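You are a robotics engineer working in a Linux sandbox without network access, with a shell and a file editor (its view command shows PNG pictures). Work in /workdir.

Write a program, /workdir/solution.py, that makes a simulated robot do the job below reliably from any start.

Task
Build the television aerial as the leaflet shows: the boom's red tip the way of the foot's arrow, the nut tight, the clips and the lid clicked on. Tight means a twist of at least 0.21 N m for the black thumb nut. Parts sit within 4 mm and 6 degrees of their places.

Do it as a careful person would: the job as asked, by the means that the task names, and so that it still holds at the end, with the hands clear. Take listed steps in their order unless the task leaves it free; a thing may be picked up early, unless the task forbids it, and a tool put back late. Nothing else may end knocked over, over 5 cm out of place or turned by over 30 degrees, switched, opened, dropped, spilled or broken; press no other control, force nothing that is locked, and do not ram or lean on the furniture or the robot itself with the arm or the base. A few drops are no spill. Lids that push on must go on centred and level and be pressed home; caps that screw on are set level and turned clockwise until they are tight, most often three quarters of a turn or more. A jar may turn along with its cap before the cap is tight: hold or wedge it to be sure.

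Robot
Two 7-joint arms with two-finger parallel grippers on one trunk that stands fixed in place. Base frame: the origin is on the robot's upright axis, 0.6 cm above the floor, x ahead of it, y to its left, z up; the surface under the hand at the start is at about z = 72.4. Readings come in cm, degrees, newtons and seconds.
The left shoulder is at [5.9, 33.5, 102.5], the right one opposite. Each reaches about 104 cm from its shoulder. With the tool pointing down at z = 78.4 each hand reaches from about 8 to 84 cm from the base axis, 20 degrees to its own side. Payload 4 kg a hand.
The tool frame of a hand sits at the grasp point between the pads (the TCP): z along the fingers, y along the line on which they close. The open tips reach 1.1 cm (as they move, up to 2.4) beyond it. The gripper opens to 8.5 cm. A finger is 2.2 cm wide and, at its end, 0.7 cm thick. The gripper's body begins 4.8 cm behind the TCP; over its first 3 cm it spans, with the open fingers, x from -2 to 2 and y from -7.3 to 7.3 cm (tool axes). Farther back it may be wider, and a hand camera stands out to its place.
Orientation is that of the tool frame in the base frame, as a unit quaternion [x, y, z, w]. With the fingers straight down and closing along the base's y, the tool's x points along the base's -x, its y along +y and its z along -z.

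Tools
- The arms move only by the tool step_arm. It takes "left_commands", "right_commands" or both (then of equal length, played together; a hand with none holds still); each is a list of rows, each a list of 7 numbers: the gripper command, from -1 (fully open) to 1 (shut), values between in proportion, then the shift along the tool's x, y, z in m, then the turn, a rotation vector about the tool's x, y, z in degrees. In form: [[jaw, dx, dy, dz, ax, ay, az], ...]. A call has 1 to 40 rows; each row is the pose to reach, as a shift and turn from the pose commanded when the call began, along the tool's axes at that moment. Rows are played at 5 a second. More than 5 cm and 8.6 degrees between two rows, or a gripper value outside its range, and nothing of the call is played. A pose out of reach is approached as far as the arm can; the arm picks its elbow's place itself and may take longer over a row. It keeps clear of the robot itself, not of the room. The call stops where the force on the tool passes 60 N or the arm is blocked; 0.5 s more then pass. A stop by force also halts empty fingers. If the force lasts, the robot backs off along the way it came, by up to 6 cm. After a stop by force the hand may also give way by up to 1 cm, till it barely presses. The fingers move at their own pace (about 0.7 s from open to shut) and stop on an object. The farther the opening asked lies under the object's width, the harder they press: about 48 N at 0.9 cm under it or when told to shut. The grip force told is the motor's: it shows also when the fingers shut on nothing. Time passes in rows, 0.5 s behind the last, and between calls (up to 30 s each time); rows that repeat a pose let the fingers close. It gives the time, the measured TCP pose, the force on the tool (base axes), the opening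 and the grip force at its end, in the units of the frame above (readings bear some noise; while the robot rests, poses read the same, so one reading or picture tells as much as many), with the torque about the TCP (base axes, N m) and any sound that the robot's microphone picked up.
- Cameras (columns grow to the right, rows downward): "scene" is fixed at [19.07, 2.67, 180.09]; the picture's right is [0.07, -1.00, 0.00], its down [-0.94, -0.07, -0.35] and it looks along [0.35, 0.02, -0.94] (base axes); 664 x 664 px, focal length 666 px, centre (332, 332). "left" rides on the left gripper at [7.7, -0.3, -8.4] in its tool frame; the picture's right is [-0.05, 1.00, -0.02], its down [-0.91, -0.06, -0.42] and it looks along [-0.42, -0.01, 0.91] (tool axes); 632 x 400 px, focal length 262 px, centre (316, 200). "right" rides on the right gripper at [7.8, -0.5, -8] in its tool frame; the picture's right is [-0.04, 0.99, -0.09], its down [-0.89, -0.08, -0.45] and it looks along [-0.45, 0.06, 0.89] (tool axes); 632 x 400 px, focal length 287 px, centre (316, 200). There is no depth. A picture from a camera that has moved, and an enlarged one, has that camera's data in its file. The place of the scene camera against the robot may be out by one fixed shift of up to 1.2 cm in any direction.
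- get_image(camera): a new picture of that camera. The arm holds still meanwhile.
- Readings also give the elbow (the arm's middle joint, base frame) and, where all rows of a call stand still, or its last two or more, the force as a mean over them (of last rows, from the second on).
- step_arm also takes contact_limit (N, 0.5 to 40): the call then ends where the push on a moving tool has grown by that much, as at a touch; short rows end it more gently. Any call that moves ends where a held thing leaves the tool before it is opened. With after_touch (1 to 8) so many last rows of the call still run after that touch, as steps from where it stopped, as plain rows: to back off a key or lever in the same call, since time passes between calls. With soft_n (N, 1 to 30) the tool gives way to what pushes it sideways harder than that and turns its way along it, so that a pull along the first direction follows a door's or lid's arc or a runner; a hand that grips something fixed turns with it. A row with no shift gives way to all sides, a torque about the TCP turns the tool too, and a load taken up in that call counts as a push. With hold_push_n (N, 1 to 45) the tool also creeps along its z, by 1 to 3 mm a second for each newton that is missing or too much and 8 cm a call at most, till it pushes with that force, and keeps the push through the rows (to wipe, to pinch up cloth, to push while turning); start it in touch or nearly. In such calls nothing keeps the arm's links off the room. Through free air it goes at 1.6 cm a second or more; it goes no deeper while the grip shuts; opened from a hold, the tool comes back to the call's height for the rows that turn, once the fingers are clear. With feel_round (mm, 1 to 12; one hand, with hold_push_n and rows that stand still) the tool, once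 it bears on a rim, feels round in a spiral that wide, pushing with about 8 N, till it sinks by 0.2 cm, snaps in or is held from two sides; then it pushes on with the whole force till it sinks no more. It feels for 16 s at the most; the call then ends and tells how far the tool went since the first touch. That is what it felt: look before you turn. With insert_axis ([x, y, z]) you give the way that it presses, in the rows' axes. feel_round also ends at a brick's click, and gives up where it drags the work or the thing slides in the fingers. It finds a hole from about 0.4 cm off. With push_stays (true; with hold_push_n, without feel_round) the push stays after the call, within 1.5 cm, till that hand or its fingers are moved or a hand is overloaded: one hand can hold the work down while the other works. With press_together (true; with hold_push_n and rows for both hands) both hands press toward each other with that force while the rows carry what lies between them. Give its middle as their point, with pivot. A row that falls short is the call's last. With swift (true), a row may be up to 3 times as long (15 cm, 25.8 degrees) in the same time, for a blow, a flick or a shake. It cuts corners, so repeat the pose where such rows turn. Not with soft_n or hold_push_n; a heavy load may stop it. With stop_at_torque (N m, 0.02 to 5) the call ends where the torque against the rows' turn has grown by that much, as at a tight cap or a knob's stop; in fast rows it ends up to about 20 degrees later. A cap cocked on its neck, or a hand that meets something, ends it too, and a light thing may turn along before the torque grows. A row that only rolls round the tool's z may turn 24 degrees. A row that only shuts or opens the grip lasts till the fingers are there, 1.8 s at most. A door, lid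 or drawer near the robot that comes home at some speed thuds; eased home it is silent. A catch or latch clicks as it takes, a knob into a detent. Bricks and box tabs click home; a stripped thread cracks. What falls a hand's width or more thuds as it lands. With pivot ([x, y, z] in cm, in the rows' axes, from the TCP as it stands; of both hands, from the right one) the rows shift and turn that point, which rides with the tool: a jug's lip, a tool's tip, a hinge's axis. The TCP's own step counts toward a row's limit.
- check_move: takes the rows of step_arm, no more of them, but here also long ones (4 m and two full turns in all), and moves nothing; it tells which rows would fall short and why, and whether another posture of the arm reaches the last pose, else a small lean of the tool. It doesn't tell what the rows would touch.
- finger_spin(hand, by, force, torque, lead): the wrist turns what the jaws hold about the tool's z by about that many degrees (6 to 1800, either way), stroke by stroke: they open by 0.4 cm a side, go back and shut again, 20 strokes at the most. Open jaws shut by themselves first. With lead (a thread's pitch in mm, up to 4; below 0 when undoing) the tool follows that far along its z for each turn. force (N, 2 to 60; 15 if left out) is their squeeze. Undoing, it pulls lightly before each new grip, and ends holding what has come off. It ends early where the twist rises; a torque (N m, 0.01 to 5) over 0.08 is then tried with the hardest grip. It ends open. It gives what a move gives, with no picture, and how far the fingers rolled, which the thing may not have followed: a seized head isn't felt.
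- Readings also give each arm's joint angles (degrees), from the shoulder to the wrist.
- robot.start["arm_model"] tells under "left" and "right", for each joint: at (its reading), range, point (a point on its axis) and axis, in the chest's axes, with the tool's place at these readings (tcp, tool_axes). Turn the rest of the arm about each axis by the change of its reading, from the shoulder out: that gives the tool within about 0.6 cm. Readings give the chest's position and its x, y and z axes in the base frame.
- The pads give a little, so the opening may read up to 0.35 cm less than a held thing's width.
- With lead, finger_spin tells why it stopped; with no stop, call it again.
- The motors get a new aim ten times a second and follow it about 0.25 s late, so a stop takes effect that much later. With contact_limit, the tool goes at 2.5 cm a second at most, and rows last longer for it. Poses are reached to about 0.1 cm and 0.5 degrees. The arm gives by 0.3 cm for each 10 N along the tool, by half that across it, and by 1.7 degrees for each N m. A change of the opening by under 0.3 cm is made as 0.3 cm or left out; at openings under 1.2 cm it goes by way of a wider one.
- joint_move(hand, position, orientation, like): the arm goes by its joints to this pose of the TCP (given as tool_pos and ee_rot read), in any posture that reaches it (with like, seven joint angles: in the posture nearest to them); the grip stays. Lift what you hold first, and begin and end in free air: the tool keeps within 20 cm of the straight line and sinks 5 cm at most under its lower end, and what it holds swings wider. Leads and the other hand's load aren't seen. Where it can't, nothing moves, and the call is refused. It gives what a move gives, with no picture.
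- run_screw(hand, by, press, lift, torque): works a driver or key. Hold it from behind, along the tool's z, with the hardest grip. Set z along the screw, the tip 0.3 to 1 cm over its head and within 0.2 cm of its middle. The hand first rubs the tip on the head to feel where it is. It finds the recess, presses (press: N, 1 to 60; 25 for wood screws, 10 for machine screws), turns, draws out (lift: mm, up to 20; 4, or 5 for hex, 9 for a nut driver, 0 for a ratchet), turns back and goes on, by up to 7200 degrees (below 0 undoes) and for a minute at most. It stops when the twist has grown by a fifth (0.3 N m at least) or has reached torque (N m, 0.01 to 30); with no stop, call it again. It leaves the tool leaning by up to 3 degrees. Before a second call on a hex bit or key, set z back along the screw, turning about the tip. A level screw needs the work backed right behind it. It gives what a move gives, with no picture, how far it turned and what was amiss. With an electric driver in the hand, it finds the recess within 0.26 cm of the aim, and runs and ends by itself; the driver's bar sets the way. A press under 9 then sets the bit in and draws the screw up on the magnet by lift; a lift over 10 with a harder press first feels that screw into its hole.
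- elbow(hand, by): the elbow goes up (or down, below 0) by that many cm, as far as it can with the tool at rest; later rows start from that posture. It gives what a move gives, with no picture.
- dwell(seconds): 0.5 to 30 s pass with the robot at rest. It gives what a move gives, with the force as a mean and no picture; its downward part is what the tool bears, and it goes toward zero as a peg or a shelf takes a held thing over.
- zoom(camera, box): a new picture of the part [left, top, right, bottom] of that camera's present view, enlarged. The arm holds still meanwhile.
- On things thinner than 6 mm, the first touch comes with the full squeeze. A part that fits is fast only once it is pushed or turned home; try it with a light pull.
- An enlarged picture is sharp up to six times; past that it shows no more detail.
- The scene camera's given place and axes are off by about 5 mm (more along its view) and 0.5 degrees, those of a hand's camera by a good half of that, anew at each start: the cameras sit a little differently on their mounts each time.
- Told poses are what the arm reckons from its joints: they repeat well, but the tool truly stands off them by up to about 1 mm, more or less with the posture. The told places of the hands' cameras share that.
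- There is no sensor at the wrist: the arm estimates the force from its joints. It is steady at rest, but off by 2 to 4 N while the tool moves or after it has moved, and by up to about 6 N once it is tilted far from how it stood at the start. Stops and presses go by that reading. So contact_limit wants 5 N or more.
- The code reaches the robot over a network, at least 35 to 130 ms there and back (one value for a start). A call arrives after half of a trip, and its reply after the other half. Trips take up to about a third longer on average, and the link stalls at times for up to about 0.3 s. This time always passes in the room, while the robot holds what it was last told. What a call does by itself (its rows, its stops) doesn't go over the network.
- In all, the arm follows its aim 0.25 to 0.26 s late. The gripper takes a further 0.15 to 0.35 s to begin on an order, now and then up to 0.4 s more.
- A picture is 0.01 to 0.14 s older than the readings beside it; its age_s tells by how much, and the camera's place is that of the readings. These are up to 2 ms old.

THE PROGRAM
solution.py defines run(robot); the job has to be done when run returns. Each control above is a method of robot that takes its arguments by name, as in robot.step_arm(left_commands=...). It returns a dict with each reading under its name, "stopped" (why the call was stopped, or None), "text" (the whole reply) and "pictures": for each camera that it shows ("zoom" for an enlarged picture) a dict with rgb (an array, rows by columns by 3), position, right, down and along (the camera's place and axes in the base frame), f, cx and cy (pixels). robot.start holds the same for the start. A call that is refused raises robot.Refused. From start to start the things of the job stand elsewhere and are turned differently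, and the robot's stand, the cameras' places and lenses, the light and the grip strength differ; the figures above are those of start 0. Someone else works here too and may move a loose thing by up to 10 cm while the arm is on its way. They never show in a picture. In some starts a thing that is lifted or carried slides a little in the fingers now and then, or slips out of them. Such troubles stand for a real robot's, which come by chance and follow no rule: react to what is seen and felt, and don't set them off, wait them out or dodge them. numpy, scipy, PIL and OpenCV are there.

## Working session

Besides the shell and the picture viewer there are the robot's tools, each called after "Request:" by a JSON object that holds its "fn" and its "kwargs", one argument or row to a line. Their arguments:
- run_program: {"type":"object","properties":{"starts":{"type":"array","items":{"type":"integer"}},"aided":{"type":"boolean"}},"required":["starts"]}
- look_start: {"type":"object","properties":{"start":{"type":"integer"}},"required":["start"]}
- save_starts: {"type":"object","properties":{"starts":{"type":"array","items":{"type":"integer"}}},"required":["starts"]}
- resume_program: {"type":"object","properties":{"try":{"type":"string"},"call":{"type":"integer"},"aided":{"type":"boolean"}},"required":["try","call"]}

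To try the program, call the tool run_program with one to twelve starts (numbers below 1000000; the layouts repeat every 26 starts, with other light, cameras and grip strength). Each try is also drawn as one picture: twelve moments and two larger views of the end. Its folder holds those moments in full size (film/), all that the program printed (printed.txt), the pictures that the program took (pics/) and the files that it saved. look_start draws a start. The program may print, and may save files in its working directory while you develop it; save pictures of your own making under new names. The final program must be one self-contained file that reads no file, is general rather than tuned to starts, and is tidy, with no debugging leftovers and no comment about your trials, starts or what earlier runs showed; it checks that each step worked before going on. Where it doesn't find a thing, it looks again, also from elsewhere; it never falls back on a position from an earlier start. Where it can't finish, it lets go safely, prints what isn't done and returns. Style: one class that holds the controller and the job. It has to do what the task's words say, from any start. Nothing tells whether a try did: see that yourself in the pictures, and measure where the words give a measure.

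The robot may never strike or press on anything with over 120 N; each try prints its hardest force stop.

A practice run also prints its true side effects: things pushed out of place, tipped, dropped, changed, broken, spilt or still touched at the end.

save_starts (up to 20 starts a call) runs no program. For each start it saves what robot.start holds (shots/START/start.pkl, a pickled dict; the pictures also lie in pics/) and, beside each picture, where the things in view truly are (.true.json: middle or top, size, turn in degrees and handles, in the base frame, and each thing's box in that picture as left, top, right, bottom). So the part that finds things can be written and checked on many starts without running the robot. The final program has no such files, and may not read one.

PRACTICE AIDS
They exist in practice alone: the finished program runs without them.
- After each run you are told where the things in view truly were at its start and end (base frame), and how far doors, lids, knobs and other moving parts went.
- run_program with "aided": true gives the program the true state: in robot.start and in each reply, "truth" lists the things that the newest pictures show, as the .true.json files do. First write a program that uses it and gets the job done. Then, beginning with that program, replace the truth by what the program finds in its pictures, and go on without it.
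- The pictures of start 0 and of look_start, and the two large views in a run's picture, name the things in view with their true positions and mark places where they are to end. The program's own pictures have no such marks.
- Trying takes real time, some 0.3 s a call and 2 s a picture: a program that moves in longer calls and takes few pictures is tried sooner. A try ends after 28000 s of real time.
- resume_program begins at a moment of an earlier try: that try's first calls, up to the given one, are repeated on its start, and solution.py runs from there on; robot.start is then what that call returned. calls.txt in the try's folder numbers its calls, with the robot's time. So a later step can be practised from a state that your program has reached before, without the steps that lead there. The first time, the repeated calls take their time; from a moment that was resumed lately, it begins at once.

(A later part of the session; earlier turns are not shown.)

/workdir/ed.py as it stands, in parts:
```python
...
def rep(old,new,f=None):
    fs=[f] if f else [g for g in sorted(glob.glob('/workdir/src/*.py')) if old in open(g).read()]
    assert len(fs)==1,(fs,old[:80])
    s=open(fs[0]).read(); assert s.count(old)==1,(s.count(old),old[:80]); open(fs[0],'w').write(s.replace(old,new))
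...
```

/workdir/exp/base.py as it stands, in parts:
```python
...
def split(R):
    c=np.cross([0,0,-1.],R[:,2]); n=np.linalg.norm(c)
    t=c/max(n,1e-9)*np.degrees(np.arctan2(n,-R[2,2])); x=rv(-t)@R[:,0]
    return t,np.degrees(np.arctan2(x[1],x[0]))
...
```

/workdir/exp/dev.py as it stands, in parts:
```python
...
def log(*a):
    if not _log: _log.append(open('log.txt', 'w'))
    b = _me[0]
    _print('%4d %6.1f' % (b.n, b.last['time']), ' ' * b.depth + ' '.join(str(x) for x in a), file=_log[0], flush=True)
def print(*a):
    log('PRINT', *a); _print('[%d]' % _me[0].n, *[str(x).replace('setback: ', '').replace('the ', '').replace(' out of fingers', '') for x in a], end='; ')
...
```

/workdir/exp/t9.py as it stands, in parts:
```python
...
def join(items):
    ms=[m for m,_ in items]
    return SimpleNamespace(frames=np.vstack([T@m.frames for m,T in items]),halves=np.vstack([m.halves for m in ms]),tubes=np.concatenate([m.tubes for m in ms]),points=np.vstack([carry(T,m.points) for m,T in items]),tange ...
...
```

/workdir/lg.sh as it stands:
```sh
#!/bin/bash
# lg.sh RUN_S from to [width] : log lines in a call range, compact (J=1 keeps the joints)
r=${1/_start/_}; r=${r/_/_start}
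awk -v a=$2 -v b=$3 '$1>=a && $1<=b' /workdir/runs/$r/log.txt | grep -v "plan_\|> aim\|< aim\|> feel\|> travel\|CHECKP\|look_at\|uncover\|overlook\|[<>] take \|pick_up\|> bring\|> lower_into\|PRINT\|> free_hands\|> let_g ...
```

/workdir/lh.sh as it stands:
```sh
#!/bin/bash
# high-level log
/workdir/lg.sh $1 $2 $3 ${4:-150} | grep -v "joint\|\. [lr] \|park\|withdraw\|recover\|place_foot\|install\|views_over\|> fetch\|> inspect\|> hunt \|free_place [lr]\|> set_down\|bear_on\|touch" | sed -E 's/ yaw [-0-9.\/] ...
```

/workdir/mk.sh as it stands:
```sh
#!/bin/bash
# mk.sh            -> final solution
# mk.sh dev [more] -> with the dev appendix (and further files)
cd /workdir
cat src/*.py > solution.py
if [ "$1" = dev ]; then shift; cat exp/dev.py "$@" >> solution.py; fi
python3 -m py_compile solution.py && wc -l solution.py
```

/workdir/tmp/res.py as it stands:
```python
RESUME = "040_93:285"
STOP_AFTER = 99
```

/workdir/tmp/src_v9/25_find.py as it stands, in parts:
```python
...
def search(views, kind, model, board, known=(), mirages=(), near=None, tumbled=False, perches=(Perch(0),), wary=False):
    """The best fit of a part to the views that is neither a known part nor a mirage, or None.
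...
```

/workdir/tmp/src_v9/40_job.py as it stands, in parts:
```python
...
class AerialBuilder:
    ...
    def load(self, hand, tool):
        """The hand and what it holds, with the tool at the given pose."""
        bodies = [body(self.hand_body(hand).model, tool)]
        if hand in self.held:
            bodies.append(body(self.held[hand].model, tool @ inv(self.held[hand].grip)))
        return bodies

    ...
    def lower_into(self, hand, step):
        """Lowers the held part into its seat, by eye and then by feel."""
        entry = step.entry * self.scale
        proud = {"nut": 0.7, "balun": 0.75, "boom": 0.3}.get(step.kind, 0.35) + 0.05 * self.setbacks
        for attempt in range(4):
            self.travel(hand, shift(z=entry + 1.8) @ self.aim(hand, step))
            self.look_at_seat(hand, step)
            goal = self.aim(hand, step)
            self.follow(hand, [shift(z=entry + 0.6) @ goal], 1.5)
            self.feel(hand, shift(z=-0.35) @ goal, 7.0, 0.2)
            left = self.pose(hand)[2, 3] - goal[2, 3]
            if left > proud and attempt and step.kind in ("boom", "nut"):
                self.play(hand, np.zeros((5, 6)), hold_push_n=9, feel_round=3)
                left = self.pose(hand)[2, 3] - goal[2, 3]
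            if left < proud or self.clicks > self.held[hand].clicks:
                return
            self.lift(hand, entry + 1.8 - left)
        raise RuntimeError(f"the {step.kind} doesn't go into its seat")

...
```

```bash
cd /workdir && ./lh.sh 042_208 446 475 150 | head -12; echo; ./lg.sh 042_208 512 556 150 | grep -v "refit_aerial\|refit boom\|> park" | head -60
```

```text
446 refit_aerial sc 0.85 n1099
446 refit boomP(34.79 2.98 77.88 y89.6 t0.2) True sc 0.90 n214
446 refit yellowP(34.83 7.43 78.44 y89.8 t0.2) True sc 0.80 n205
450 refit yellowP(70.02 -14.08 74.14 y-11.3 t89.5) sc 0.89 sc 0.89 n282
450 refit orangeP(61.84 -15.48 74.19 y89.1 t90.8) False sc 0.20 n136
450 RAISE things next to the yellow have been moved
469 find orange [457,463,469] None orangeP(65.09 -9.13 74.14 y85.0 t91.1) cpu 1
472 refit yellowP(70.03 -14.09 74.15 y-11.4 t89.0) sc 0.89 sc 0.89 n284
472 refit orangeP(65.12 -9.16 74.09 y85.6 t90.2) True sc 0.68 n88
472 > close_on right yellowP(70.03 -14.09 74.15 y-11.4 t89.0) 10501 1.50

512 . joint r 0 T(60.83 -6.37 82.44 y-4 l0,-0) F [-4.2,-1.5,1.0] w 2.58 g 0.0 
512 > inspect right orangeP(65.12 -9.16 74.09 y85.6 t90.2)
513 . r 2 T(60.83 -6.39 82.46 y-4 l0,-0) F [-4.1,-1.4,1.0] w 8.53 g 0.2 
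515 refit orangeP(65.07 -9.13 74.20 y85.2 t90.2) sc 0.81 sc 0.81 n232 mv [-0.05 0.02 0.11] 0.4
515 > close_on right orangeP(65.07 -9.13 74.20 y85.2 t90.2) 12662 1.50
516 . r 2 T(60.83 -6.39 82.46 y-4 l0,-0) F [-4.1,-1.3,1.0] w 2.28 g 0.0 
517 . r 17 {6.0} T(60.75 -6.34 76.07 y-5 l0,-0) F [-3.1,-0.7,-1.0] w 2.24 g 0.3 
518 . r 2 T(60.76 -6.38 76.16 y-5 l0,-0) F [-3.4,-0.9,-0.6] w 0.75 g 97.6 
519 . r 11 {10.0} T(60.75 -6.35 80.14 y-5 l0,-0) F [-1.3,-0.4,1.4] w 0.75 g 97.8 
519 > hand_over right P(34.86 16.41 78.36 y89.6 t0.1)
520 . joint r 0 T(48.89 -4.40 83.66 y25 l-19,41) F [-2.0,-0.9,1.1] w 0.75 g 97.5 
521 . joint l 0 T(49.86 4.10 88.10 y25 l19,-41) F [0.2,-1.4,0.9] w 8.47 g 0.0 
523 refit_held orangeP(53.05 -2.75 80.37 y115.7 t45.1) sc 0.78 n180 mv [-0.02 0.01 -0.18] 1.2 sc 0.78 n180 mv [-0.02 0.01 -0.18] 1.2 
523 > close_on left orangeP(53.05 -2.75 80.37 y115.7 t45.1) 39 1.60
524 . l 2 T(49.91 4.13 88.15 y25 l19,-41) F [1.2,-0.1,1.4] w 3.23 g 0.0 
525 . l 17 {6.0} T(51.78 -0.05 83.34 y26 l19,-41) F [-0.1,-0.2,2.1] w 3.26 g 0.2 
526 . l 2 T(51.77 -0.08 83.34 y26 l19,-41) F [0.0,-0.1,2.5] w 1.63 g 97.8 
527 . r 2 T(48.86 -4.41 83.65 y25 l-19,41) F [-3.1,0.2,0.2] w 2.52 g 0.1 
528 . r 6 T(50.80 -8.66 88.29 y25 l-19,41) F [-2.9,-0.4,0.3] w 2.52 g 0.1 
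529 . joint r 0 T(62.01 -29.04 104.03 y-0 l-0,-0) F [-2.1,0.4,1.0] w 2.52 g 0.3 
529 < hand_over left
529 < fetch left cpu 1.0
529 > seat left orange@13.2
530 . joint l 0 T(51.86 -0.09 91.49 y26 l19,-41) F [-0.1,0.1,-0.3] w 1.63 g 97.4 
531 . joint l 0 T(34.81 16.45 91.43 y-0 l0,0) F [-1.6,-0.8,-0.4] w 1.63 g 97.3 
532 . joint l 0 T(34.75 16.45 85.38 y-0 l0,0) F [0.1,0.0,0.3] w 1.63 g 97.8 
534 refit_held orangeP(34.83 16.49 81.24 y89.2 t0.9) sc 0.83 n180 mv [0.03 0.03 0.05] 0.9 sc 0.82 n182 mv [0.06 0.03 0.09] 1.1 
535 . l 1 T(34.85 16.37 84.20 y0 l-1,-1) F [-1.1,-0.8,0.4] w 1.63 g 98.1 
536 . l 13 {7.0} T(34.92 16.37 82.90 y0 l-1,-0) F [0.3,1.1,-0.2] w 1.63 g 97.7 STOP row 10: touch 
537 . l 5 T(34.84 16.34 85.44 y0 l-1,-0) F [0.0,-0.4,-0.1] w 1.63 g 97.7 
538 . joint l 0 T(34.86 16.35 85.43 y0 l-1,-0) F [-0.5,-0.1,-0.1] w 1.63 g 97.7 
540 refit_held orangeP(34.90 16.37 81.28 y89.6 t0.3) sc 0.81 n178 mv [ 0.01 0.01 -0.01] 0.3 sc 0.80 n178 mv [-0.11 0.01 -0.21] 0.9 
541 . l 1 T(34.70 16.43 84.14 y0 l-1,-0) F [-0.6,0.3,1.5] w 1.63 g 98.1 
542 . l 13 {7.0} T(34.87 16.37 82.89 y0 l-1,-0) F [1.1,0.6,0.8] w 1.63 g 97.7 STOP row 11: touch 
543 . l 5 T(34.84 16.35 85.35 y0 l-1,-0) F [0.3,0.7,-1.9] w 1.63 g 98.1 
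544 . joint l 0 T(34.82 16.38 85.34 y0 l-1,-0) F [-0.6,0.2,-0.6] w 1.63 g 97.6 
546 refit_held orangeP(34.83 16.41 81.18 y89.8 t0.1) sc 0.82 n179 mv [-0.02 0.01 -0.01] 0.2 sc 0.81 n178 mv [-0.12 0.01 -0.16] 1.1 
547 . l 1 T(34.61 16.41 84.21 y0 l-1,-0) F [-0.7,0.6,0.2] w 1.63 g 97.8 
548 . l 13 {7.0} T(34.75 16.37 82.90 y1 l-1,-0) F [0.4,-0.4,1.8] w 1.63 g 98.2 STOP row 10: touch 
549 . l 5 T(34.72 16.36 85.39 y1 l-1,-0) F [-1.8,0.1,-2.7] w 1.63 g 97.0 
550 . joint l 0 T(34.70 16.37 85.41 y1 l-1,-0) F [-1.7,-0.3,-1.0] w 1.63 g 98.4 
552 refit_held orangeP(34.73 16.40 81.20 y90.0 t0.2) sc 0.82 n179 mv [ 0.01 0.01 -0.04] 0.1 sc 0.81 n178 mv [-0.09 0. -0.2 ] 1.2 
553 . l 1 T(34.53 16.44 84.21 y1 l-1,-0) F [0.0,0.6,-0.4] w 1.63 g 97.5 
554 . l 13 {7.0} T(34.68 16.42 82.92 y1 l-1,-1) F [-1.5,-0.9,1.9] w 1.63 g 97.3 STOP row 10: touch 
555 . l 5 T(34.56 16.35 85.43 y1 l-1,-1) F [0.0,-0.7,-2.1] w 1.63 g 97.7 
555 RAISE the orange doesnt go into its seat
555 > recover
555 > withdraw
556 . l 5 T(34.56 16.34 88.42 y1 l-1,-1) F [-1.3,0.0,-0.3] w 1.63 g 98.4 
556 > set_down left
556 > free_place left
556 < free_place P(57.12 20.57 73.17 y90.5 t0.0)
```

```bash
cd /workdir && ./lh.sh 042_200 380 412 150 | head -16; echo; ./lh.sh 042_200 570 600 150 | head -16
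```

```text
382 refit_aerial sc 0.83 n1186
382 refit boomP(36.04 3.38 77.23 y86.5 t0.3) True sc 0.86 n139
382 refit blueP(35.83 0.16 77.70 y86.4 t0.8) True sc 0.78 n218
385 refit yellowT(47.23 -19.68 73.72 y-12 l-75,15) sc 0.74 sc 0.74 n239
390 refit yellowT(47.03 -19.51 73.92 y-11 l-64,13) sc 0.85 sc 0.85 n296
394 refit yellowT(47.11 -19.31 73.95 y-10 l-63,13) sc 0.85 sc 0.85 n276
398 refit yellowT(47.03 -19.62 74.09 y-11 l-62,13) sc 0.82 sc 0.82 n282
402 refit yellowT(47.03 -19.52 73.95 y-11 l-63,13) sc 0.86 sc 0.86 n298
402 RAISE no room for the fingers at the yellow
407 refit yellowT(47.04 -19.63 74.18 y-12 l-61,12) sc 0.83 sc 0.83 n320
407 > close_on right yellowT(47.04 -19.63 74.18 y-12 l-61,12) 16815 0.90
411 > hand_over right P(36.30 7.48 77.67 y86.5 t0.3)

575 refit orangeP(72.49 -43.41 72.91 y-52.4 t89.0) sc 0.80 sc 0.80 n294
582 refit orangeP(72.40 -43.48 72.95 y-52.5 t89.3) sc 0.83 sc 0.83 n234
589 refit orangeP(72.48 -43.43 72.91 y-52.5 t88.9) sc 0.80 sc 0.80 n294
589 RAISE no room for the fingers at the orange
593 refit orangeP(72.52 -43.41 72.86 y-52.3 t89.1) sc 0.80 sc 0.80 n294
593 > close_on right orangeP(72.52 -43.41 72.86 y-52.3 t89.1) 10455 1.50
597 > hand_over right P(37.12 19.81 77.55 y86.5 t0.2)
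```

```bash
cd /workdir && cat exp/nutleft.py; cat > exp/left.py <<'EOF'
import re,glob,numpy as np,pickle,collections
D=collections.defaultdict(list)
E={'boom':2.6,'nut':1.1,'balun':1.4,'lid':.6}
for f in sorted(glob.glob('/workdir/runs/0[2-4]*/log.txt')):
    if int(f.split('/')[3][:3])<23: continue
    L=open(f).read().split('\n'); kind=None
    cs=glob.glob(f.replace('log.txt','c/*.pkl')); s=None
    for c in sorted(cs,key=lambda c:-int(c.split('/')[-1][:-4]))[:1]: s=pickle.load(open(c,'rb')).get('scale')
    if not s: continue
    prev=None
    for l in L:
        m=re.search(r'> lower_into \w+ (\w+)@',l)
        if m: kind=m[1]
        m=re.search(r'step_ [lr] \d+ (.*?)T\(\S+ \S+ (\S+) ',l)
        if m:
            if "7.0" in m[1] and kind and prev:
                D['rod' if kind in('blue','yellow','orange','reflector') else kind].append((float(m[2])-(prev-.6-E.get(kind,1.1)*s),f.split('/')[3],l.split()[0],s))
            prev=float(m[2])
for k,v in D.items():
    a=np.array([x[0] for x in v]); h,e=np.histogram(a,np.arange(-.5,1.6,.1))
    print(k,len(a),' '.join('%.1f:%d'%(x,n) for x,n in zip(e,h) if n),'more',(a>1.5).sum())
print([(round(x[0],2),*x[1:]) for x in D['rod']+D['dipole']+D['lid'] if x[0]>.42])
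EOF
python3 exp/left.py | cut -c1-1500
```

```text
import glob,re,pickle,os
from rl import *
for d in sorted(glob.glob('/workdir/runs/0[23]*_start*/log.txt')):
    run=d.split('/')[3]; L=open(d).read().split('\n'); foot=held=None
    for i,l in enumerate(L):
        m=re.search(r'refit footP\((\S+) (\S+) (\S+) ',l)
        if m: foot=np.array(m.groups(),float)
        m=re.search(r'< bring \[\w+ nutP\((\S+) (\S+) (\S+) ',l)
        if m and 'touch' in L[i-1]+L[i-2]+L[i-3]:
            s=lc(run,max(int(f[:-4]) for f in os.listdir(f'/workdir/runs/{run}/c'))).scale; p=np.array(m.groups(),float)
            rolled=0; res='?'
            for k in L[i:i+60]:
                r=re.search(r'fingers rolled: ([\d.]+)',k)
                if r: rolled+=float(r[1])
                if '< tighten' in k: res=k.split()[4][0]; break
            print('%.2f %s %d %s'%(p[2]-foot[2]-7*s,res,rolled,run[1:3]+'_'+run[9:]))
boom 76 -0.3:1 -0.2:37 -0.1:31 0.1:1 1.3:1 more 5
nut 76 0.2:4 0.3:10 0.4:25 0.5:12 0.6:11 0.7:4 0.8:7 0.9:2 1.1:1 more 0
dipole 65 -0.0:5 0.1:28 0.2:28 0.3:4 more 0
rod 424 -0.3:1 -0.2:4 -0.1:33 -0.0:100 0.1:178 0.2:81 0.3:20 0.4:6 0.5:1 more 0
balun 64 -0.0:2 0.1:18 0.2:30 0.3:11 0.4:2 0.5:1 more 0
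lid 98 -0.1:3 -0.0:12 0.1:40 0.2:6 0.3:1 0.8:8 0.9:22 1.0:6 more 0
[(np.float64(0.45), '024_start49', '391', np.float64(0.964)), (np.float64(0.55), '027_start31', '729', np.float64(1.03)), (np.float64(0.42), '042_start203', '653', np.float64(1.073)), (np.float64(0.47), '042_start208', '542', np.float64(1.017)), (np.float64(0.43), '042_start208', '554', np.float64(1.017)), (np.float64(0.91), '035_start5', '624', np.float64(1.031)), (np.float64(0.94), '035_start5', '630', np.float64(1.031)), (np.float64(0.97), '035_start5', '636', np.float64(1.031)), (np.float64(0.95), '035_start5', '642', np.float64(1.031)), (np.float64(0.87), '035_start5', '664', np.float64(1.031)), (np.float64(0.98), '035_start5', '670', np.float64(1.031)), (np.float64(0.96), '035_start5', '676', np.float64(1.031)), (np.float64(0.95), '035_start5', '682', np.float64(1.031)), (np.float64(0.9), '035_start5', '704', np.float64(1.031)), (np.float64(0.97), '035_start5', '710', np.float64(1.031)), (np.float64(0.98), '035_start5', '716', np.float64(1.031)), (np.float64(0.95), '035_start5', '722', np.float64(1.031)), (np.float64(0.91), '035_start5', '744', np.float64(1.031)), (np.float64(0.98), '035_start5', '750', np.float64(1.031)), (np.float64(0.9), '035_start5', '756', np.float64(1.031)), (np.float64(1.02), '035_start5', '762', np.float64(1.031)), (np.float64(0.89), '035_start5', '784', np.float64(1.031)), (np.float64(0.97), '035_start5', '790', np.float64(1.031)), (np.float64(1.0), '035_start5', '796', np.float64(1.031)), (np.float64(1.02), '035_start5', '802', np.float64(1.03
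```

```bash
cd /workdir && grep -n 'proud = ' src/40_job.py && cat > tmp/e.py <<'EOF'
import sys; sys.path.insert(0,'/workdir')
from ed import *
rep("""{"nut": 0.7, "balun": 0.75, "boom": 0.3}.get(step.kind, 0.35)""","""{"nut": 0.7, "balun": 0.75, "boom": 0.3, "lid": 0.35}.get(step.kind, 0.55)""")
EOF
python3 tmp/e.py; grep -n 'proud = ' src/40_job.py; ./mk.sh; ls runs/042_start208/c; grep -c REFUSED runs/042_start208/log.txt; grep -n "CHECKPOINT 14" runs/042_start208/log.txt; awk '$1>=505 && $1<=511' runs/042_start208/calls.txt
```

```text
708:        proud = {"nut": 0.7, "balun": 0.75, "boom": 0.3}.get(step.kind, 0.35) + 0.05 * self.setbacks
708:        proud = {"nut": 0.7, "balun": 0.75, "boom": 0.3, "lid": 0.35}.get(step.kind, 0.55) + 0.05 * self.setbacks
1838 solution.py
0.pkl
101.pkl
155.pkl
176.pkl
20.pkl
209.pkl
247.pkl
298.pkl
318.pkl
337.pkl
382.pkl
40.pkl
414.pkl
446.pkl
450.pkl
510.pkl
555.pkl
598.pkl
650.pkl
0
1049: 510  994.0  CHECKPOINT 14
505 988.7 s step_arm
506 990.3 s step_arm
507 992.0 s step_arm
508 994.0 s step_arm
509 994.0 s get_image
510 994.1 s zoom
511 998.0 s joint_move
```

```bash
cd /workdir && printf 'RESUME = "042_208:510"\nSTOP_AFTER = None\n' > tmp/res.py && ./mk.sh dev tmp/res.py
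```

```text
1981 solution.py
```

Request:
{"fn": "resume_program", "kwargs": {
  "try": "042_start208",
  "call": 510
}}

```text
start 208: the program ran to its end; ended at 1083 s after 49 calls; force stops 0; side effects: none; picture: runs/043_start208/film.png
truly, at the start (base frame, cm): aerial foot middle [69.3, 11.4, 77.3], turned 166.0 degrees; aerial boom middle [50.9, 8.5, 74.2], turned 90.0 degrees; green balun board middle [56.1, 34.4, 74.0], turned -158.0 degrees; black thumb nut middle [59.9, -6.9, 74.1], turned 111.0 degrees; long reflector rod middle [64.1, 48.0, 74.0], turned -89.0 degrees; folded dipole loop middle [55.8, -18.6, 74.9], turned -104.0 degrees; grey dipole lid middle [56.5, 20.9, 73.9], turned -98.0 degrees; blue director rod middle [61.7, 37.9, 74.7], turned -87.0 degrees; blue director rod middle [70.4, -33.5, 73.4], turned -98.0 degrees; yellow director rod middle [71.5, -14.3, 74.0], turned -11.0 degrees; yellow director rod middle [52.0, -27.3, 74.7], turned -80.0 degrees; orange director rod middle [34.9, -10.3, 73.2], turned 138.0 degrees; orange director rod middle [59.0, -33.9, 73.2], turned -82.0 degrees; green work board middle [61.7, 8.7, 72.8], turned -90.0 degrees; red valve middle [58.8, 56.9, 76.4], turned -110.0 degrees; tall glass valve middle [64.8, 56.9, 78.1], turned -120.0 degrees
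truly, at the end (base frame, cm): aerial foot middle [34.8, 3.0, 76.5], turned 90.0 degrees; aerial boom middle [34.8, 3.2, 79.0], turned 90.0 degrees; black thumb nut middle [34.8, 3.0, 80.4], turned -87.0 degrees; long reflector rod middle [34.6, -15.9, 80.0], turned 90.0 degrees; folded dipole loop middle [34.7, -10.1, 80.2], turned -90.0 degrees; grey dipole lid middle [34.7, -10.1, 82.1], turned -90.0 degrees; blue director rod middle [34.8, -0.6, 80.0], turned -90.0 degrees; blue director rod middle [34.7, -4.8, 80.0], turned -90.0 degrees; yellow director rod middle [34.8, 11.9, 80.0], turned -90.0 degrees; yellow director rod middle [34.8, 7.4, 80.0], turned -90.0 degrees; orange director rod middle [34.9, 16.3, 80.0], turned -90.0 degrees; orange director rod middle [59.0, -33.9, 73.2], turned -82.0 degrees; green work board middle [61.7, 8.7, 72.8], turned -90.0 degrees
end: stage 15 calls 559 t 1083.0 cpu 4 MB 147
```

```bash
cd /workdir && rm -rf tmp/src_v10 && cp -r src tmp/src_v10 && ./mk.sh && awk 'length>120{print FILENAME": "FNR}' solution.py; python3 -m pyflakes solution.py 2>&1 | head; python3 - <<'EOF'
import ast,re
s=open('/workdir/solution.py').read(); t=ast.parse(s)
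names=[n.name for n in ast.walk(t) if isinstance(n,(ast.FunctionDef,ast.ClassDef))]
for n in t.body:
    if isinstance(n,ast.Assign):
        names+=[x.id for tg in n.targets for x in ast.walk(tg) if isinstance(x,ast.Name)]
    if isinstance(n,(ast.Import,ast.ImportFrom)): names+=[a.asname or a.name for a in n.names]
print('unused:',[n for n in names if len(re.findall(r'\b'+n+r'\b',s))<2])
print('classes:',[n.name for n in ast.walk(t) if isinstance(n,ast.ClassDef)])
EOF
grep -n -i "open(\|pickle\|truth\|debug\|print(\|todo\|trial\|earlier\|start [0-9]" solution.py; grep -n -B2 -A1 "^# ------" solution.py | head -50
```

```text
1838 solution.py
python3.13: No module named pyflakes
unused: ['run', '__init__']
classes: ['AerialBuilder']
1812:                print(f"setback: {setback}")
1827:            print("the aerial is built")
1829:            print("not done:", ", ".join(step.kind for step in STEPS[max(len(self.built()) - 1, 0):]))
15-from scipy.spatial.transform import Rotation, Slerp
16-
17:# ---------------------------------------------------------------- poses
18-
--
85-inv = np.linalg.inv
86-
87:# ---------------------------------------------------------------- solid models
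88-
--
217-
218-
219:# ---------------------------------------------------------------- the kit, at its nominal size
220-# Each part's frame has its origin on the underside, x along the boom and z up.
--
302-
303-
304:# ---------------------------------------------------------------- fitting models to pictures
305-
--
415-
416-
417:# ---------------------------------------------------------------- finding things in wide pictures
418-
--
702-
703-
704:# ---------------------------------------------------------------- reach, paths and grips
705-
--
902-
903-
904:# ---------------------------------------------------------------- the controller and the job
905-
```

Request:
{"fn": "run_program", "kwargs": {
  "starts": [209,210,211,212,213,214,215,216,217]
}}

```text
start 209: the program ran to its end; ended at 1152 s after 601 calls; force stops 0; side effects: none; picture: runs/044_start209/film.png
truly, at the start (base frame, cm): aerial foot middle [62.2, -13.0, 78.2], turned -89.0 degrees; aerial boom middle [50.3, -5.4, 75.3], turned 88.0 degrees; green balun board middle [56.5, 11.7, 75.1], turned -159.0 degrees; black thumb nut middle [75.2, -39.7, 75.2], turned -68.0 degrees; long reflector rod middle [61.1, 30.6, 75.8], turned 79.0 degrees; folded dipole loop middle [61.0, 24.0, 75.9], turned 77.0 degrees; grey dipole lid middle [60.6, 18.1, 75.0], turned 158.0 degrees; blue director rod middle [52.3, -39.8, 75.1], turned -176.0 degrees; blue director rod middle [47.1, -44.6, 75.1], turned -19.0 degrees; yellow director rod middle [71.2, -48.5, 74.5], turned -99.0 degrees; yellow director rod middle [60.5, -44.4, 75.1], turned -63.0 degrees; orange director rod middle [52.9, -29.4, 75.8], turned 84.0 degrees; orange director rod middle [70.8, -28.9, 75.1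], turned 87.0 degrees; green work board middle [61.8, -5.5, 74.0], turned -92.0 degrees
truly, at the end (base frame, cm): aerial foot middle [34.5, 3.2, 77.4], turned 89.0 degrees; aerial boom middle [34.5, 3.5, 79.7], turned 88.0 degrees; black thumb nut middle [34.5, 3.2, 81.0], turned 34.0 degrees; long reflector rod middle [33.9, -14.2, 80.7], turned 89.0 degrees; folded dipole loop middle [34.1, -8.8, 80.8], turned 88.0 degrees; grey dipole lid middle [34.1, -8.8, 82.6], turned 88.0 degrees; blue director rod middle [34.3, -3.9, 80.7], turned -92.0 degrees; blue director rod middle [34.4, 0.0, 80.7], turned -91.0 degrees; yellow director rod middle [34.7, 11.5, 80.7], turned -92.0 degrees; yellow director rod middle [34.6, 7.3, 80.7], turned -92.0 degrees; orange director rod middle [34.9, 15.6, 80.7], turned 89.0 degrees; orange director rod middle [35.0, 19.7, 80.7], turned -91.0 degrees; red valve middle [60.4, 42.6, 77.7], turned -112.0 degrees; black metal valve middle [60.6, 48.6, 77.5], turned -52.0 degrees; tall glass valve middle [66.5, 42.4, 79.4], turned -122.0 degrees; bulbous glass valve middle [67.0, 54.3, 79.4], turned -67.0 degrees
setback: things next to the blue have been moved
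setback: the blue slipped out of the fingers
the aerial is built

start 210: the program ran to its end; ended at 1196 s after 611 calls; force stops 0; side effects: none; picture: runs/044_start210/film.png
truly, at the start (base frame, cm): aerial foot middle [76.3, 19.4, 77.5], turned 95.0 degrees; aerial boom middle [60.5, 10.8, 74.5], turned 92.0 degrees; green balun board middle [65.6, 29.4, 74.3], turned -17.0 degrees; black thumb nut middle [69.7, -5.1, 74.4], turned 116.0 degrees; long reflector rod middle [80.2, 49.7, 74.3], turned 86.0 degrees; folded dipole loop middle [70.7, 44.7, 75.1], turned -71.0 degrees; grey dipole lid middle [72.8, 37.6, 74.2], turned 126.0 degrees; blue director rod middle [63.2, -17.1, 75.0], turned 93.0 degrees; blue director rod middle [84.4, -26.5, 74.3], turned -123.0 degrees; yellow director rod middle [58.9, -34.9, 73.5], turned 113.0 degrees; yellow director rod middle [61.8, -22.0, 75.0], turned 67.0 degrees; orange director rod middle [63.8, -11.4, 75.0], turned 101.0 degrees; orange director rod middle [65.1, 4.9, 74.3], turned -7.0 degrees; green work board middle [71.5, 12.3, 73.1], turned -89.0 degrees; red valve middle [66.7, 56.9, 76.9], turned -108.0 degrees
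truly, at the end (base frame, cm): aerial foot middle [44.1, 2.9, 76.7], turned 93.0 degrees; aerial boom middle [44.1, 3.3, 79.1], turned 92.0 degrees; black thumb nut middle [44.1, 2.9, 80.6], turned -150.0 degrees; long reflector rod middle [44.8, -15.3, 80.2], turned 92.0 degrees; folded dipole loop middle [44.6, -9.7, 80.3], turned -89.0 degrees; grey dipole lid middle [44.6, -9.7, 82.2], turned 91.0 degrees; blue director rod middle [44.4, -4.5, 80.2], turned 93.0 degrees; blue director rod middle [44.2, -0.4, 80.2], turned -87.0 degrees; yellow director rod middle [43.8, 11.7, 80.2], turned -88.0 degrees; yellow director rod middle [43.9, 7.4, 80.2], turned 91.0 degrees; orange director rod middle [43.5, 20.5, 80.2], turned 92.0 degrees; orange director rod middle [43.6, 16.1, 80.2], turned 92.0 degrees; red valve middle [66.7, 56.9, 76.9], turned -108.0 degrees; black metal valve middle [62.1, 64.4, 76.1], turned -46.0 degrees; tall glass valve middle [72.8, 57.1, 78.6], turned -118.0 degrees
the aerial is built

start 211: the program ran to its end; ended at 1223 s after 766 calls; force stops 0; side effects: none; picture: runs/044_start211/film.png
truly, at the start (base frame, cm): aerial foot middle [66.3, 17.9, 77.4], turned 136.0 degrees; aerial boom middle [50.7, 9.7, 74.5], turned 94.0 degrees; green balun board middle [56.3, 52.3, 74.0], turned -104.0 degrees; black thumb nut middle [57.8, -7.2, 74.4], turned -148.0 degrees; long reflector rod middle [59.7, 46.9, 74.3], turned -74.0 degrees; folded dipole loop middle [59.6, 41.7, 75.2], turned 94.0 degrees; grey dipole lid middle [64.1, 36.2, 74.2], turned -160.0 degrees; blue director rod middle [55.4, -18.6, 75.0], turned -120.0 degrees; blue director rod middle [69.5, -32.0, 73.7], turned -105.0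 degrees; yellow director rod middle [68.7, -12.4, 75.0], turned 82.0 degrees; yellow director rod middle [51.2, -31.7, 74.1], turned -86.0 degrees; orange director rod middle [58.2, -14.9, 75.0], turned 86.0 degrees; orange director rod middle [72.1, -19.1, 75.0], turned 50.0 degrees; green work board middle [61.9, 10.9, 73.2], turned -86.0 degrees; red valve middle [55.0, 58.5, 77.0], turned -106.0 degrees; tall glass valve middle [61.2, 58.9, 78.7], turned -116.0 degrees
truly, at the end (base frame, cm): aerial foot middle [35.2, 1.8, 76.7], turned 95.0 degrees; aerial boom middle [35.2, 2.2, 79.0], turned 97.0 degrees; black thumb nut middle [35.2, 1.8, 80.3], turned 102.0 degrees; long reflector rod middle [37.3, -15.6, 80.0], turned 96.0 degrees; folded dipole loop middle [36.6, -10.3, 80.2], turned 96.0 degrees; grey dipole lid middle [36.6, -9.5, 82.1], turned -84.0 degrees; blue director rod middle [55.4, -18.6, 75.0], turned -120.0 degrees; blue director rod middle [69.5, -32.0, 73.7], turned -106.0 degrees; yellow director rod middle [68.7, -12.4, 75.0], turned 82.0 degrees; yellow director rod middle [51.2, -31.9, 74.0], turned -86.0 degrees; orange director rod middle [58.2, -14.9, 75.0], turned 86.0 degrees; orange director rod middle [72.1, -19.1, 75.0], turned 50.0 degrees; red valve middle [55.0, 58.5, 77.0], turned -106.0 degrees; black metal valve middle [50.1, 63.8, 76.2], turned 1.0 degrees; tall glass valve middle [61.2, 58.9, 78.7], turned -116.0 degrees; gold valve middle [54.1, 70.5, 77.0], turned -76.0 degrees
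setback: the balun slipped out of the fingers
setback: the lid slipped out of the fingers
setback: the lid doesn't sit right
setback: the lid doesn't go into its seat
setback: the lid doesn't go into its seat
setback: the lid doesn't go into its seat
setback: the lid doesn't go into its seat
setback: the lid doesn't sit right
setback: the lid isn't in its seat
setback: the lid doesn't sit right
setback: the lid doesn't sit right
not done: lid, blue, blue, yellow, yellow, orange, orange

start 212: the program ran to its end; ended at 1436 s after 691 calls; force stops 0; side effects: none; picture: runs/044_start212/film.png
truly, at the start (base frame, cm): aerial foot middle [69.2, 17.0, 79.0], turned -11.0 degrees; aerial boom middle [56.9, 13.1, 75.8], turned 96.0 degrees; green balun board middle [61.8, 34.7, 75.6], turned 151.0 degrees; black thumb nut middle [68.3, -26.5, 74.9], turned 9.0 degrees; long reflector rod middle [60.1, 55.9, 75.6], turned -92.0 degrees; folded dipole loop middle [65.1, 45.3, 76.5], turned 93.0 degrees; grey dipole lid middle [68.8, 39.7, 75.5], turned -130.0 degrees; blue director rod middle [62.9, -12.3, 76.3], turned 99.0 degrees; blue director rod middle [80.8, -27.8, 74.8], turned 123.0 degrees; yellow director rod middle [66.2, -4.6, 75.6], turned 40.0 degrees; yellow director rod middle [62.0, -21.5, 76.3], turned 109.0 degrees; orange director rod middle [53.6, -7.5, 74.8], turned -175.0 degrees; orange director rod middle [79.9, -8.0, 75.6], turned -124.0 degrees; green work board middle [67.5, 14.5, 74.4], turned -84.0 degrees
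truly, at the end (base frame, cm): aerial foot middle [42.0, 3.1, 78.2], turned 96.0 degrees; aerial boom middle [42.0, 3.4, 80.7], turned 96.0 degrees; black thumb nut middle [42.0, 3.1, 82.2], turned -167.0 degrees; long reflector rod middle [44.1, -16.1, 81.8], turned -84.0 degrees; folded dipole loop middle [43.4, -10.2, 82.0], turned 96.0 degrees; grey dipole lid middle [43.4, -10.2, 84.0], turned -84.0 degrees; blue director rod middle [42.9, -4.8, 81.8], turned 96.0 degrees; blue director rod middle [42.4, -0.4, 81.8], turned -84.0 degrees; yellow director rod middle [41.6, 7.7, 81.8], turned -84.0 degrees; yellow director rod middle [41.1, 12.2, 81.8], turned 95.0 degrees; orange director rod middle [40.6, 16.8, 81.8], turned -84.0 degrees; orange director rod middle [40.1, 21.4, 81.8], turned 96.0 degrees; red valve middle [59.3, 61.8, 78.2], turned -104.0 degrees; black metal valve middle [58.7, 67.9, 78.0], turned -44.0 degrees; tall glass valve middle [70.5, 61.9, 79.4], turned -148.0 degrees
setback: no way to grip the blue
setback: the yellow slipped out of the fingers
the aerial is built

start 213: the program ran to its end; ended at 1291 s after 640 calls; force stops 0; side effects: none; picture: runs/044_start213/film.png
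truly, at the start (base frame, cm): aerial foot middle [70.3, 8.3, 77.1], turned 98.0 degrees; aerial boom middle [52.8, 5.3, 73.9], turned 88.0 degrees; green balun board middle [71.2, 46.9, 73.7], turned 109.0 degrees; black thumb nut middle [56.7, -8.5, 73.9], turned -71.0 degrees; long reflector rod middle [64.2, 43.2, 74.5], turned 75.0 degrees; folded dipole loop middle [71.1, 31.9, 74.6], turned -113.0 degrees; grey dipole lid middle [60.2, 21.6, 73.6], turned 135.0 degrees; blue director rod middle [54.3, -29.8, 73.8], turned 5.0 degrees; blue director rod middle [61.6, -20.4, 73.8], turned 83.0 degrees; yellow director rod middle [70.3, -20.0, 74.5], turned -13.0 degrees; yellow director rod middle [37.9, -11.8, 73.0], turned 179.0 degrees; orange director rod middle [57.0, -18.0, 74.5], turned 83.0 degrees; orange director rod middle [75.3, -35.9, 73.5], turned -136.0 degrees; green work board middle [63.5, 6.7, 72.5], turned -92.0 degrees
truly, at the end (base frame, cm): aerial foot middle [36.7, 2.9, 76.3], turned 88.0 degrees; aerial boom middle [36.7, 3.2, 78.8], turned 88.0 degrees; black thumb nut middle [36.7, 2.9, 80.3], turned 113.0 degrees; long reflector rod middle [35.9, -16.2, 79.9], turned 88.0 degrees; folded dipole loop middle [36.1, -10.3, 80.1], turned -92.0 degrees; grey dipole lid middle [36.1, -10.3, 82.0], turned 88.0 degrees; blue director rod middle [36.4, -5.0, 79.9], turned -92.0 degrees; blue director rod middle [36.5, -0.6, 79.9], turned -92.0 degrees; yellow director rod middle [37.1, 12.0, 79.9], turned -92.0 degrees; yellow director rod middle [36.9, 7.4, 79.9], turned -93.0 degrees; orange director rod middle [37.2, 16.5, 79.9], turned 88.0 degrees; orange director rod middle [37.4, 21.0, 79.9], turned -92.0 degrees; red valve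 middle [56.0, 52.6, 75.7], turned -166.0 degrees; black metal valve middle [62.0, 60.8, 76.1], turned -52.0 degrees; tall glass valve middle [72.9, 55.0, 77.4], turned -156.0 degrees; white cartridge fuse middle [68.2, 60.6, 74.1], turned -92.0 degrees
setback: the fingers missed the reflector
setback: the reflector isn't where it was
the aerial is built

start 214: the program ran to its end; ended at 1072 s after 567 calls; force stops 0; side effects: none; picture: runs/044_start214/film.png
truly, at the start (base frame, cm): aerial foot middle [70.0, 14.4, 78.8], turned 76.0 degrees; aerial boom middle [59.5, 5.5, 75.6], turned 89.0 degrees; green balun board middle [62.6, 28.7, 75.4], turned 65.0 degrees; black thumb nut middle [66.5, -34.2, 74.8], turned -151.0 degrees; long reflector rod middle [70.2, 48.1, 74.7], turned -100.0 degrees; folded dipole loop middle [70.9, 35.9, 76.3], turned 100.0 degrees; grey dipole lid middle [73.2, 29.9, 75.3], turned 92.0 degrees; blue director rod middle [57.4, -27.4, 76.2], turned -84.0 degrees; blue director rod middle [78.9, -20.4, 75.4], turned 52.0 degrees; yellow director rod middle [79.3, -30.9, 75.4], turned -44.0 degrees; yellow director rod middle [60.3, -21.8, 76.2], turned -70.0 degrees; orange director rod middle [62.0, -17.3, 76.2], turned 105.0 degrees; orange director rod middle [63.9, -7.1, 75.4], turned 3.0 degrees; green work board middle [69.4, 5.7, 74.2], turned -93.0 degrees
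truly, at the end (base frame, cm): aerial foot middle [42.4, 3.3, 78.0], turned 87.0 degrees; aerial boom middle [42.5, 3.7, 80.5], turned 88.0 degrees; black thumb nut middle [42.4, 3.3, 82.0], turned -154.0 degrees; long reflector rod middle [41.6, -15.7, 81.6], turned 87.0 degrees; folded dipole loop middle [41.9, -9.8, 81.7], turned 88.0 degrees; grey dipole lid middle [41.9, -9.8, 83.7], turned 88.0 degrees; blue director rod middle [42.1, -4.5, 81.6], turned -92.0 degrees; blue director rod middle [42.3, -0.1, 81.6], turned -92.0 degrees; yellow director rod middle [42.9, 12.5, 81.6], turned -92.0 degrees; yellow director rod middle [42.7, 7.9, 81.6], turned -93.0 degrees; orange director rod middle [43.3, 21.5, 81.6], turned 89.0 degrees; orange director rod middle [43.1, 17.0, 81.6], turned -91.0 degrees; red valve middle [68.4, 53.9, 77.9], turned -113.0 degrees; black metal valve middle [68.6, 59.8, 77.7], turned -53.0 degrees; tall glass valve middle [74.5, 53.6, 79.6], turned -123.0 degrees; gold valve middle [68.9, 65.7, 77.9], turned -83.0 degrees
the aerial is built

start 215: the program ran to its end; ended at 1198 s after 581 calls; force stops 0; side effects: none; picture: runs/044_start215/film.png
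truly, at the start (base frame, cm): aerial foot middle [66.3, 4.6, 78.7], turned 147.0 degrees; aerial boom middle [52.3, 3.2, 75.4], turned 95.0 degrees; green balun board middle [55.1, 23.7, 75.2], turned -169.0 degrees; black thumb nut middle [63.1, -25.9, 75.4], turned 104.0 degrees; long reflector rod middle [63.7, 43.6, 76.0], turned -90.0 degrees; folded dipole loop middle [61.0, 37.0, 76.1], turned 102.0 degrees; grey dipole lid middle [62.6, 29.7, 75.1], turned -170.0 degrees; blue director rod middle [41.7, -23.3, 74.5], turned 169.0 degrees; blue director rod middle [70.9, -29.3, 76.0], turned 105.0 degrees; yellow director rod middle [72.7, -18.2, 76.0], turned 132.0 degrees; yellow director rod middle [61.0, -37.5, 75.2], turned -85.0 degrees; orange director rod middle [51.4, -36.1, 75.2], turned -175.0 degrees; orange director rod middle [73.6, -24.2, 76.0], turned 96.0 degrees; green work board middle [63.2, 4.5, 74.0], turned -85.0 degrees
truly, at the end (base frame, cm): aerial foot middle [36.3, 2.8, 77.9], turned 96.0 degrees; aerial boom middle [36.3, 3.2, 80.4], turned 96.0 degrees; black thumb nut middle [36.3, 2.8, 81.9], turned -100.0 degrees; long reflector rod middle [38.3, -16.4, 81.5], turned -84.0 degrees; folded dipole loop middle [37.7, -10.5, 81.7], turned 95.0 degrees; grey dipole lid middle [37.7, -10.5, 83.7], turned -85.0 degrees; blue director rod middle [37.1, -5.1, 81.5], turned -85.0 degrees; blue director rod middle [36.7, -0.7, 81.5], turned 96.0 degrees; yellow director rod middle [35.8, 7.4, 81.5], turned 96.0 degrees; yellow director rod middle [35.4, 12.0, 81.5], turned -84.0 degrees; orange director rod middle [34.9, 16.6, 81.5], turned -83.0 degrees; orange director rod middle [34.4, 21.2, 81.5], turned 96.0 degrees;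 red valve middle [51.1, 52.9, 77.3], turned -99.0 degrees; black metal valve middle [55.1, 58.0, 77.7], turned -45.0 degrees; tall glass valve middle [61.9, 52.5, 79.6], turned -115.0 degrees; gold valve middle [54.5, 64.1, 77.9], turned -75.0 degrees
the aerial is built

start 216: the program ran to its end; ended at 1084 s after 522 calls; force stops 0; side effects: none; picture: runs/044_start216/film.png
truly, at the start (base frame, cm): aerial foot middle [64.2, 26.3, 78.1], turned 22.0 degrees; aerial boom middle [53.5, 15.7, 75.0], turned 95.0 degrees; green balun board middle [59.1, 52.7, 74.8], turned -11.0 degrees; black thumb nut middle [59.9, -5.4, 75.0], turned 165.0 degrees; long reflector rod middle [59.6, 49.6, 75.6], turned 92.0 degrees; folded dipole loop middle [61.9, 45.7, 75.7], turned 95.0 degrees; grey dipole lid middle [67.3, 39.4, 74.7], turned 7.0 degrees; blue director rod middle [52.1, -15.1, 74.8], turned -175.0 degrees; blue director rod middle [63.6, -27.3, 74.3], turned -122.0 degrees; yellow director rod middle [74.8, -10.9, 74.9], turned 112.0 degrees; yellow director rod middle [57.6, -27.5, 74.5], turned -139.0 degrees; orange director rod middle [60.9, -12.6, 75.6], turned 41.0 degrees; orange director rod middle [84.7, -26.5, 74.1], turned 135.0 degrees; green work board middle [64.5, 14.3, 73.7], turned -85.0 degrees; red valve middle [56.9, 61.9, 77.4], turned -105.0 degrees; tall glass valve middle [63.0, 62.5, 79.0], turned -115.0 degrees
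truly, at the end (base frame, cm): aerial foot middle [38.7, 2.9, 77.3], turned 95.0 degrees; aerial boom middle [38.7, 3.2, 79.6], turned 95.0 degrees; black thumb nut middle [38.7, 2.9, 81.0], turned 179.0 degrees; long reflector rod middle [40.4, -15.1, 80.7], turned 95.0 degrees; folded dipole loop middle [39.9, -9.6, 80.8], turned 95.0 degrees; grey dipole lid middle [39.9, -9.6, 82.7], turned 95.0 degrees; blue director rod middle [39.4, -4.5, 80.7], turned -85.0 degrees; blue director rod middle [39.0, -0.4, 80.7], turned -85.0 degrees; yellow director rod middle [38.0, 11.6, 80.7], turned -84.0 degrees; yellow director rod middle [38.4, 7.3, 80.7], turned -85.0 degrees; orange director rod middle [37.6, 15.9, 80.7], turned 95.0 degrees; orange director rod middle [37.2, 20.2, 80.7], turned -85.0 degrees; red valve middle [56.9, 61.9, 77.4], turned -105.0 degrees; tall glass valve middle [63.0, 62.5, 79.0], turned -115.0 degrees
the aerial is built

start 217: the program ran to its end; ended at 1197 s after 598 calls; force stops 0; side effects: none; picture: runs/044_start217/film.png
truly, at the start (base frame, cm): aerial foot middle [75.5, -8.8, 78.0], turned 89.0 degrees; aerial boom middle [59.5, 2.1, 74.6], turned 84.0 degrees; green balun board middle [68.1, 6.6, 74.4], turned 128.0 degrees; black thumb nut middle [63.6, -34.9, 74.6], turned 173.0 degrees; long reflector rod middle [72.9, 40.4, 75.2], turned 125.0 degrees; folded dipole loop middle [78.6, 25.7, 75.4], turned -113.0 degrees; grey dipole lid middle [70.7, 15.6, 74.3], turned -106.0 degrees; blue director rod middle [59.8, -29.2, 75.2], turned -95.0 degrees; blue director rod middle [71.9, -34.5, 74.5], turned -19.0 degrees; yellow director rod middle [75.0, -24.7, 75.2], turned 84.0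 degrees; yellow director rod middle [48.3, -15.7, 73.7], turned -174.0 degrees; orange director rod middle [61.2, -23.3, 75.2], turned 80.0 degrees; orange director rod middle [62.4, -37.9, 74.5], turned -109.0 degrees; green work board middle [70.5, 1.2, 73.2], turned -96.0 degrees
truly, at the end (base frame, cm): aerial foot middle [43.4, 2.7, 77.2], turned 84.0 degrees; aerial boom middle [43.4, 3.0, 79.8], turned 84.0 degrees; black thumb nut middle [43.4, 2.7, 81.4], turned 164.0 degrees; long reflector rod middle [41.3, -17.2, 81.0], turned 84.0 degrees; folded dipole loop middle [41.9, -11.1, 81.1], turned -96.0 degrees; grey dipole lid middle [41.9, -11.1, 83.2], turned -96.0 degrees; blue director rod middle [42.5, -5.5, 81.0], turned -96.0 degrees; blue director rod middle [43.0, -1.0, 81.0], turned -96.0 degrees; yellow director rod middle [44.4, 12.1, 81.0], turned 82.0 degrees; yellow director rod middle [43.9, 7.4, 81.0], turned -96.0 degrees; orange director rod middle [45.0, 16.8, 81.0], turned 85.0 degrees; orange director rod middle [45.5, 21.6, 81.0], turned -96.0 degrees; black metal valve middle [68.0, 53.1, 76.2], turned 0.0 degrees; red valve middle [72.1, 49.3, 77.0], turned -116.0 degrees; green work board middle [70.2, 1.3, 73.2], turned -96.0 degrees
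the aerial is built
```

View /workdir/runs/044_start211/film.png

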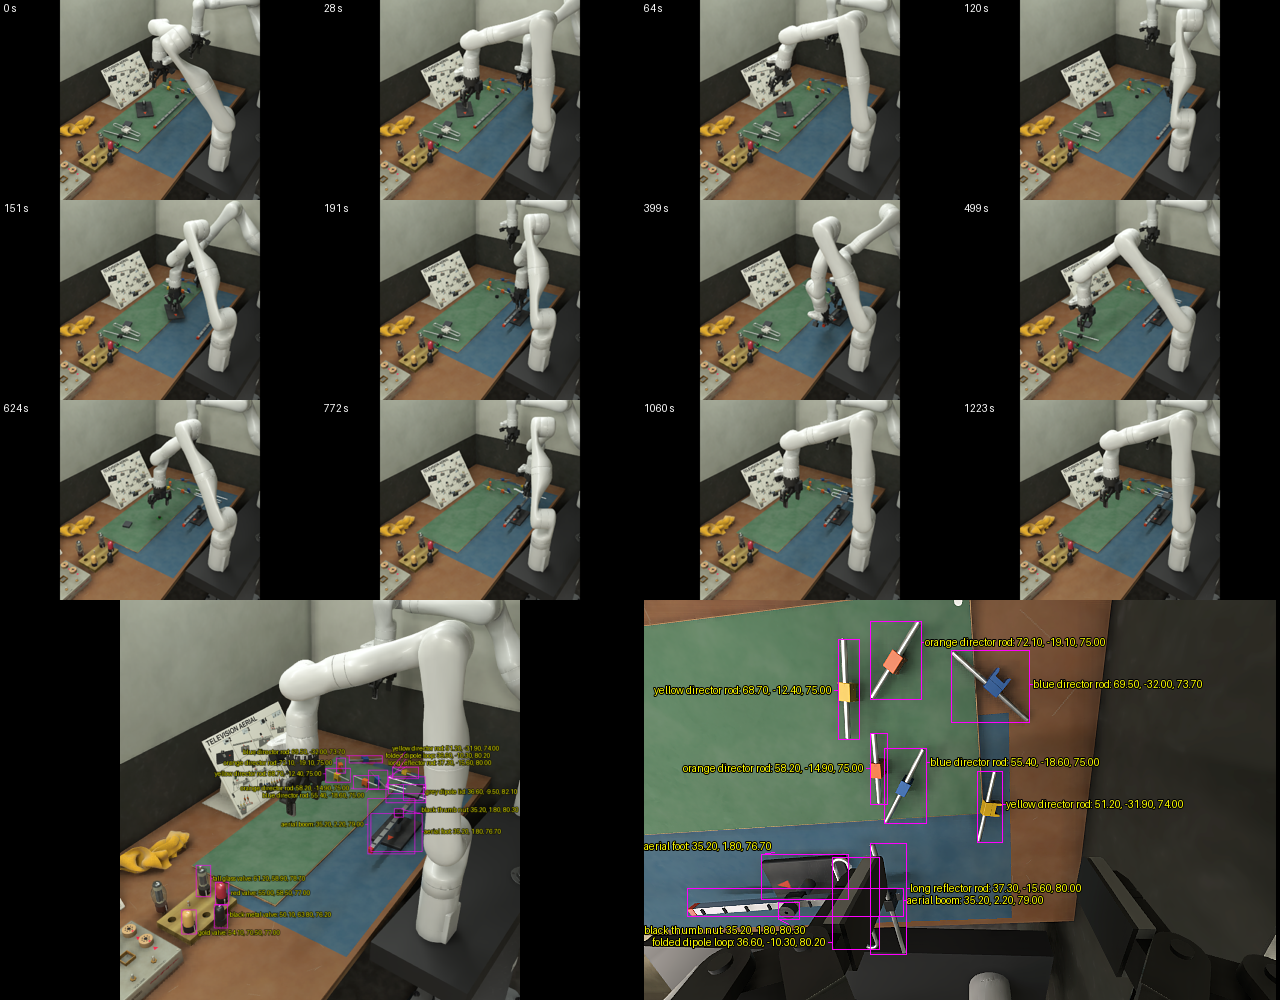

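```bash
cd /workdir && ls runs/044_start211; ls runs/044_start211/pics | grep png | wc -l; ls runs/044_start211/pics | grep png | tail -70 | tr '\n' ' '
```

```text
calls.txt
film
film.png
pics
printed.txt
solution.py
341
684_zoom.png 685_zoom.png 689_right.png 690_zoom.png 691_zoom.png 692_zoom.png 693_zoom.png 695_right.png 696_zoom.png 697_zoom.png 698_zoom.png 699_zoom.png 701_right.png 702_zoom.png 703_zoom.png 704_zoom.png 705_zoom.png 707_right.png 708_zoom.png 709_zoom.png 710_zoom.png 711_zoom.png 713_right.png 714_zoom.png 715_zoom.png 716_zoom.png 717_zoom.png 720_left.png 721_zoom.png 722_zoom.png 723_zoom.png 724_zoom.png 726_left.png 727_zoom.png 728_zoom.png 729_zoom.png 730_zoom.png 732_left.png 733_zoom.png 734_zoom.png 735_zoom.png 736_zoom.png 738_left.png 739_zoom.png 740_zoom.png 741_zoom.png 742_zoom.png 744_left.png 745_zoom.png 746_zoom.png 747_zoom.png 748_zoom.png 752_right.png 753_zoom.png 760_left.png 761_zoom.png 771_left.png 772_zoom.png 778_left.png 779_zoom.png 785_right.png 786_zoom.png 792_right.png 793_zoom.png 798_right.png 799_zoom.png 804_right.png 805_zoom.png 811_right.png 812_zoom.png 
```

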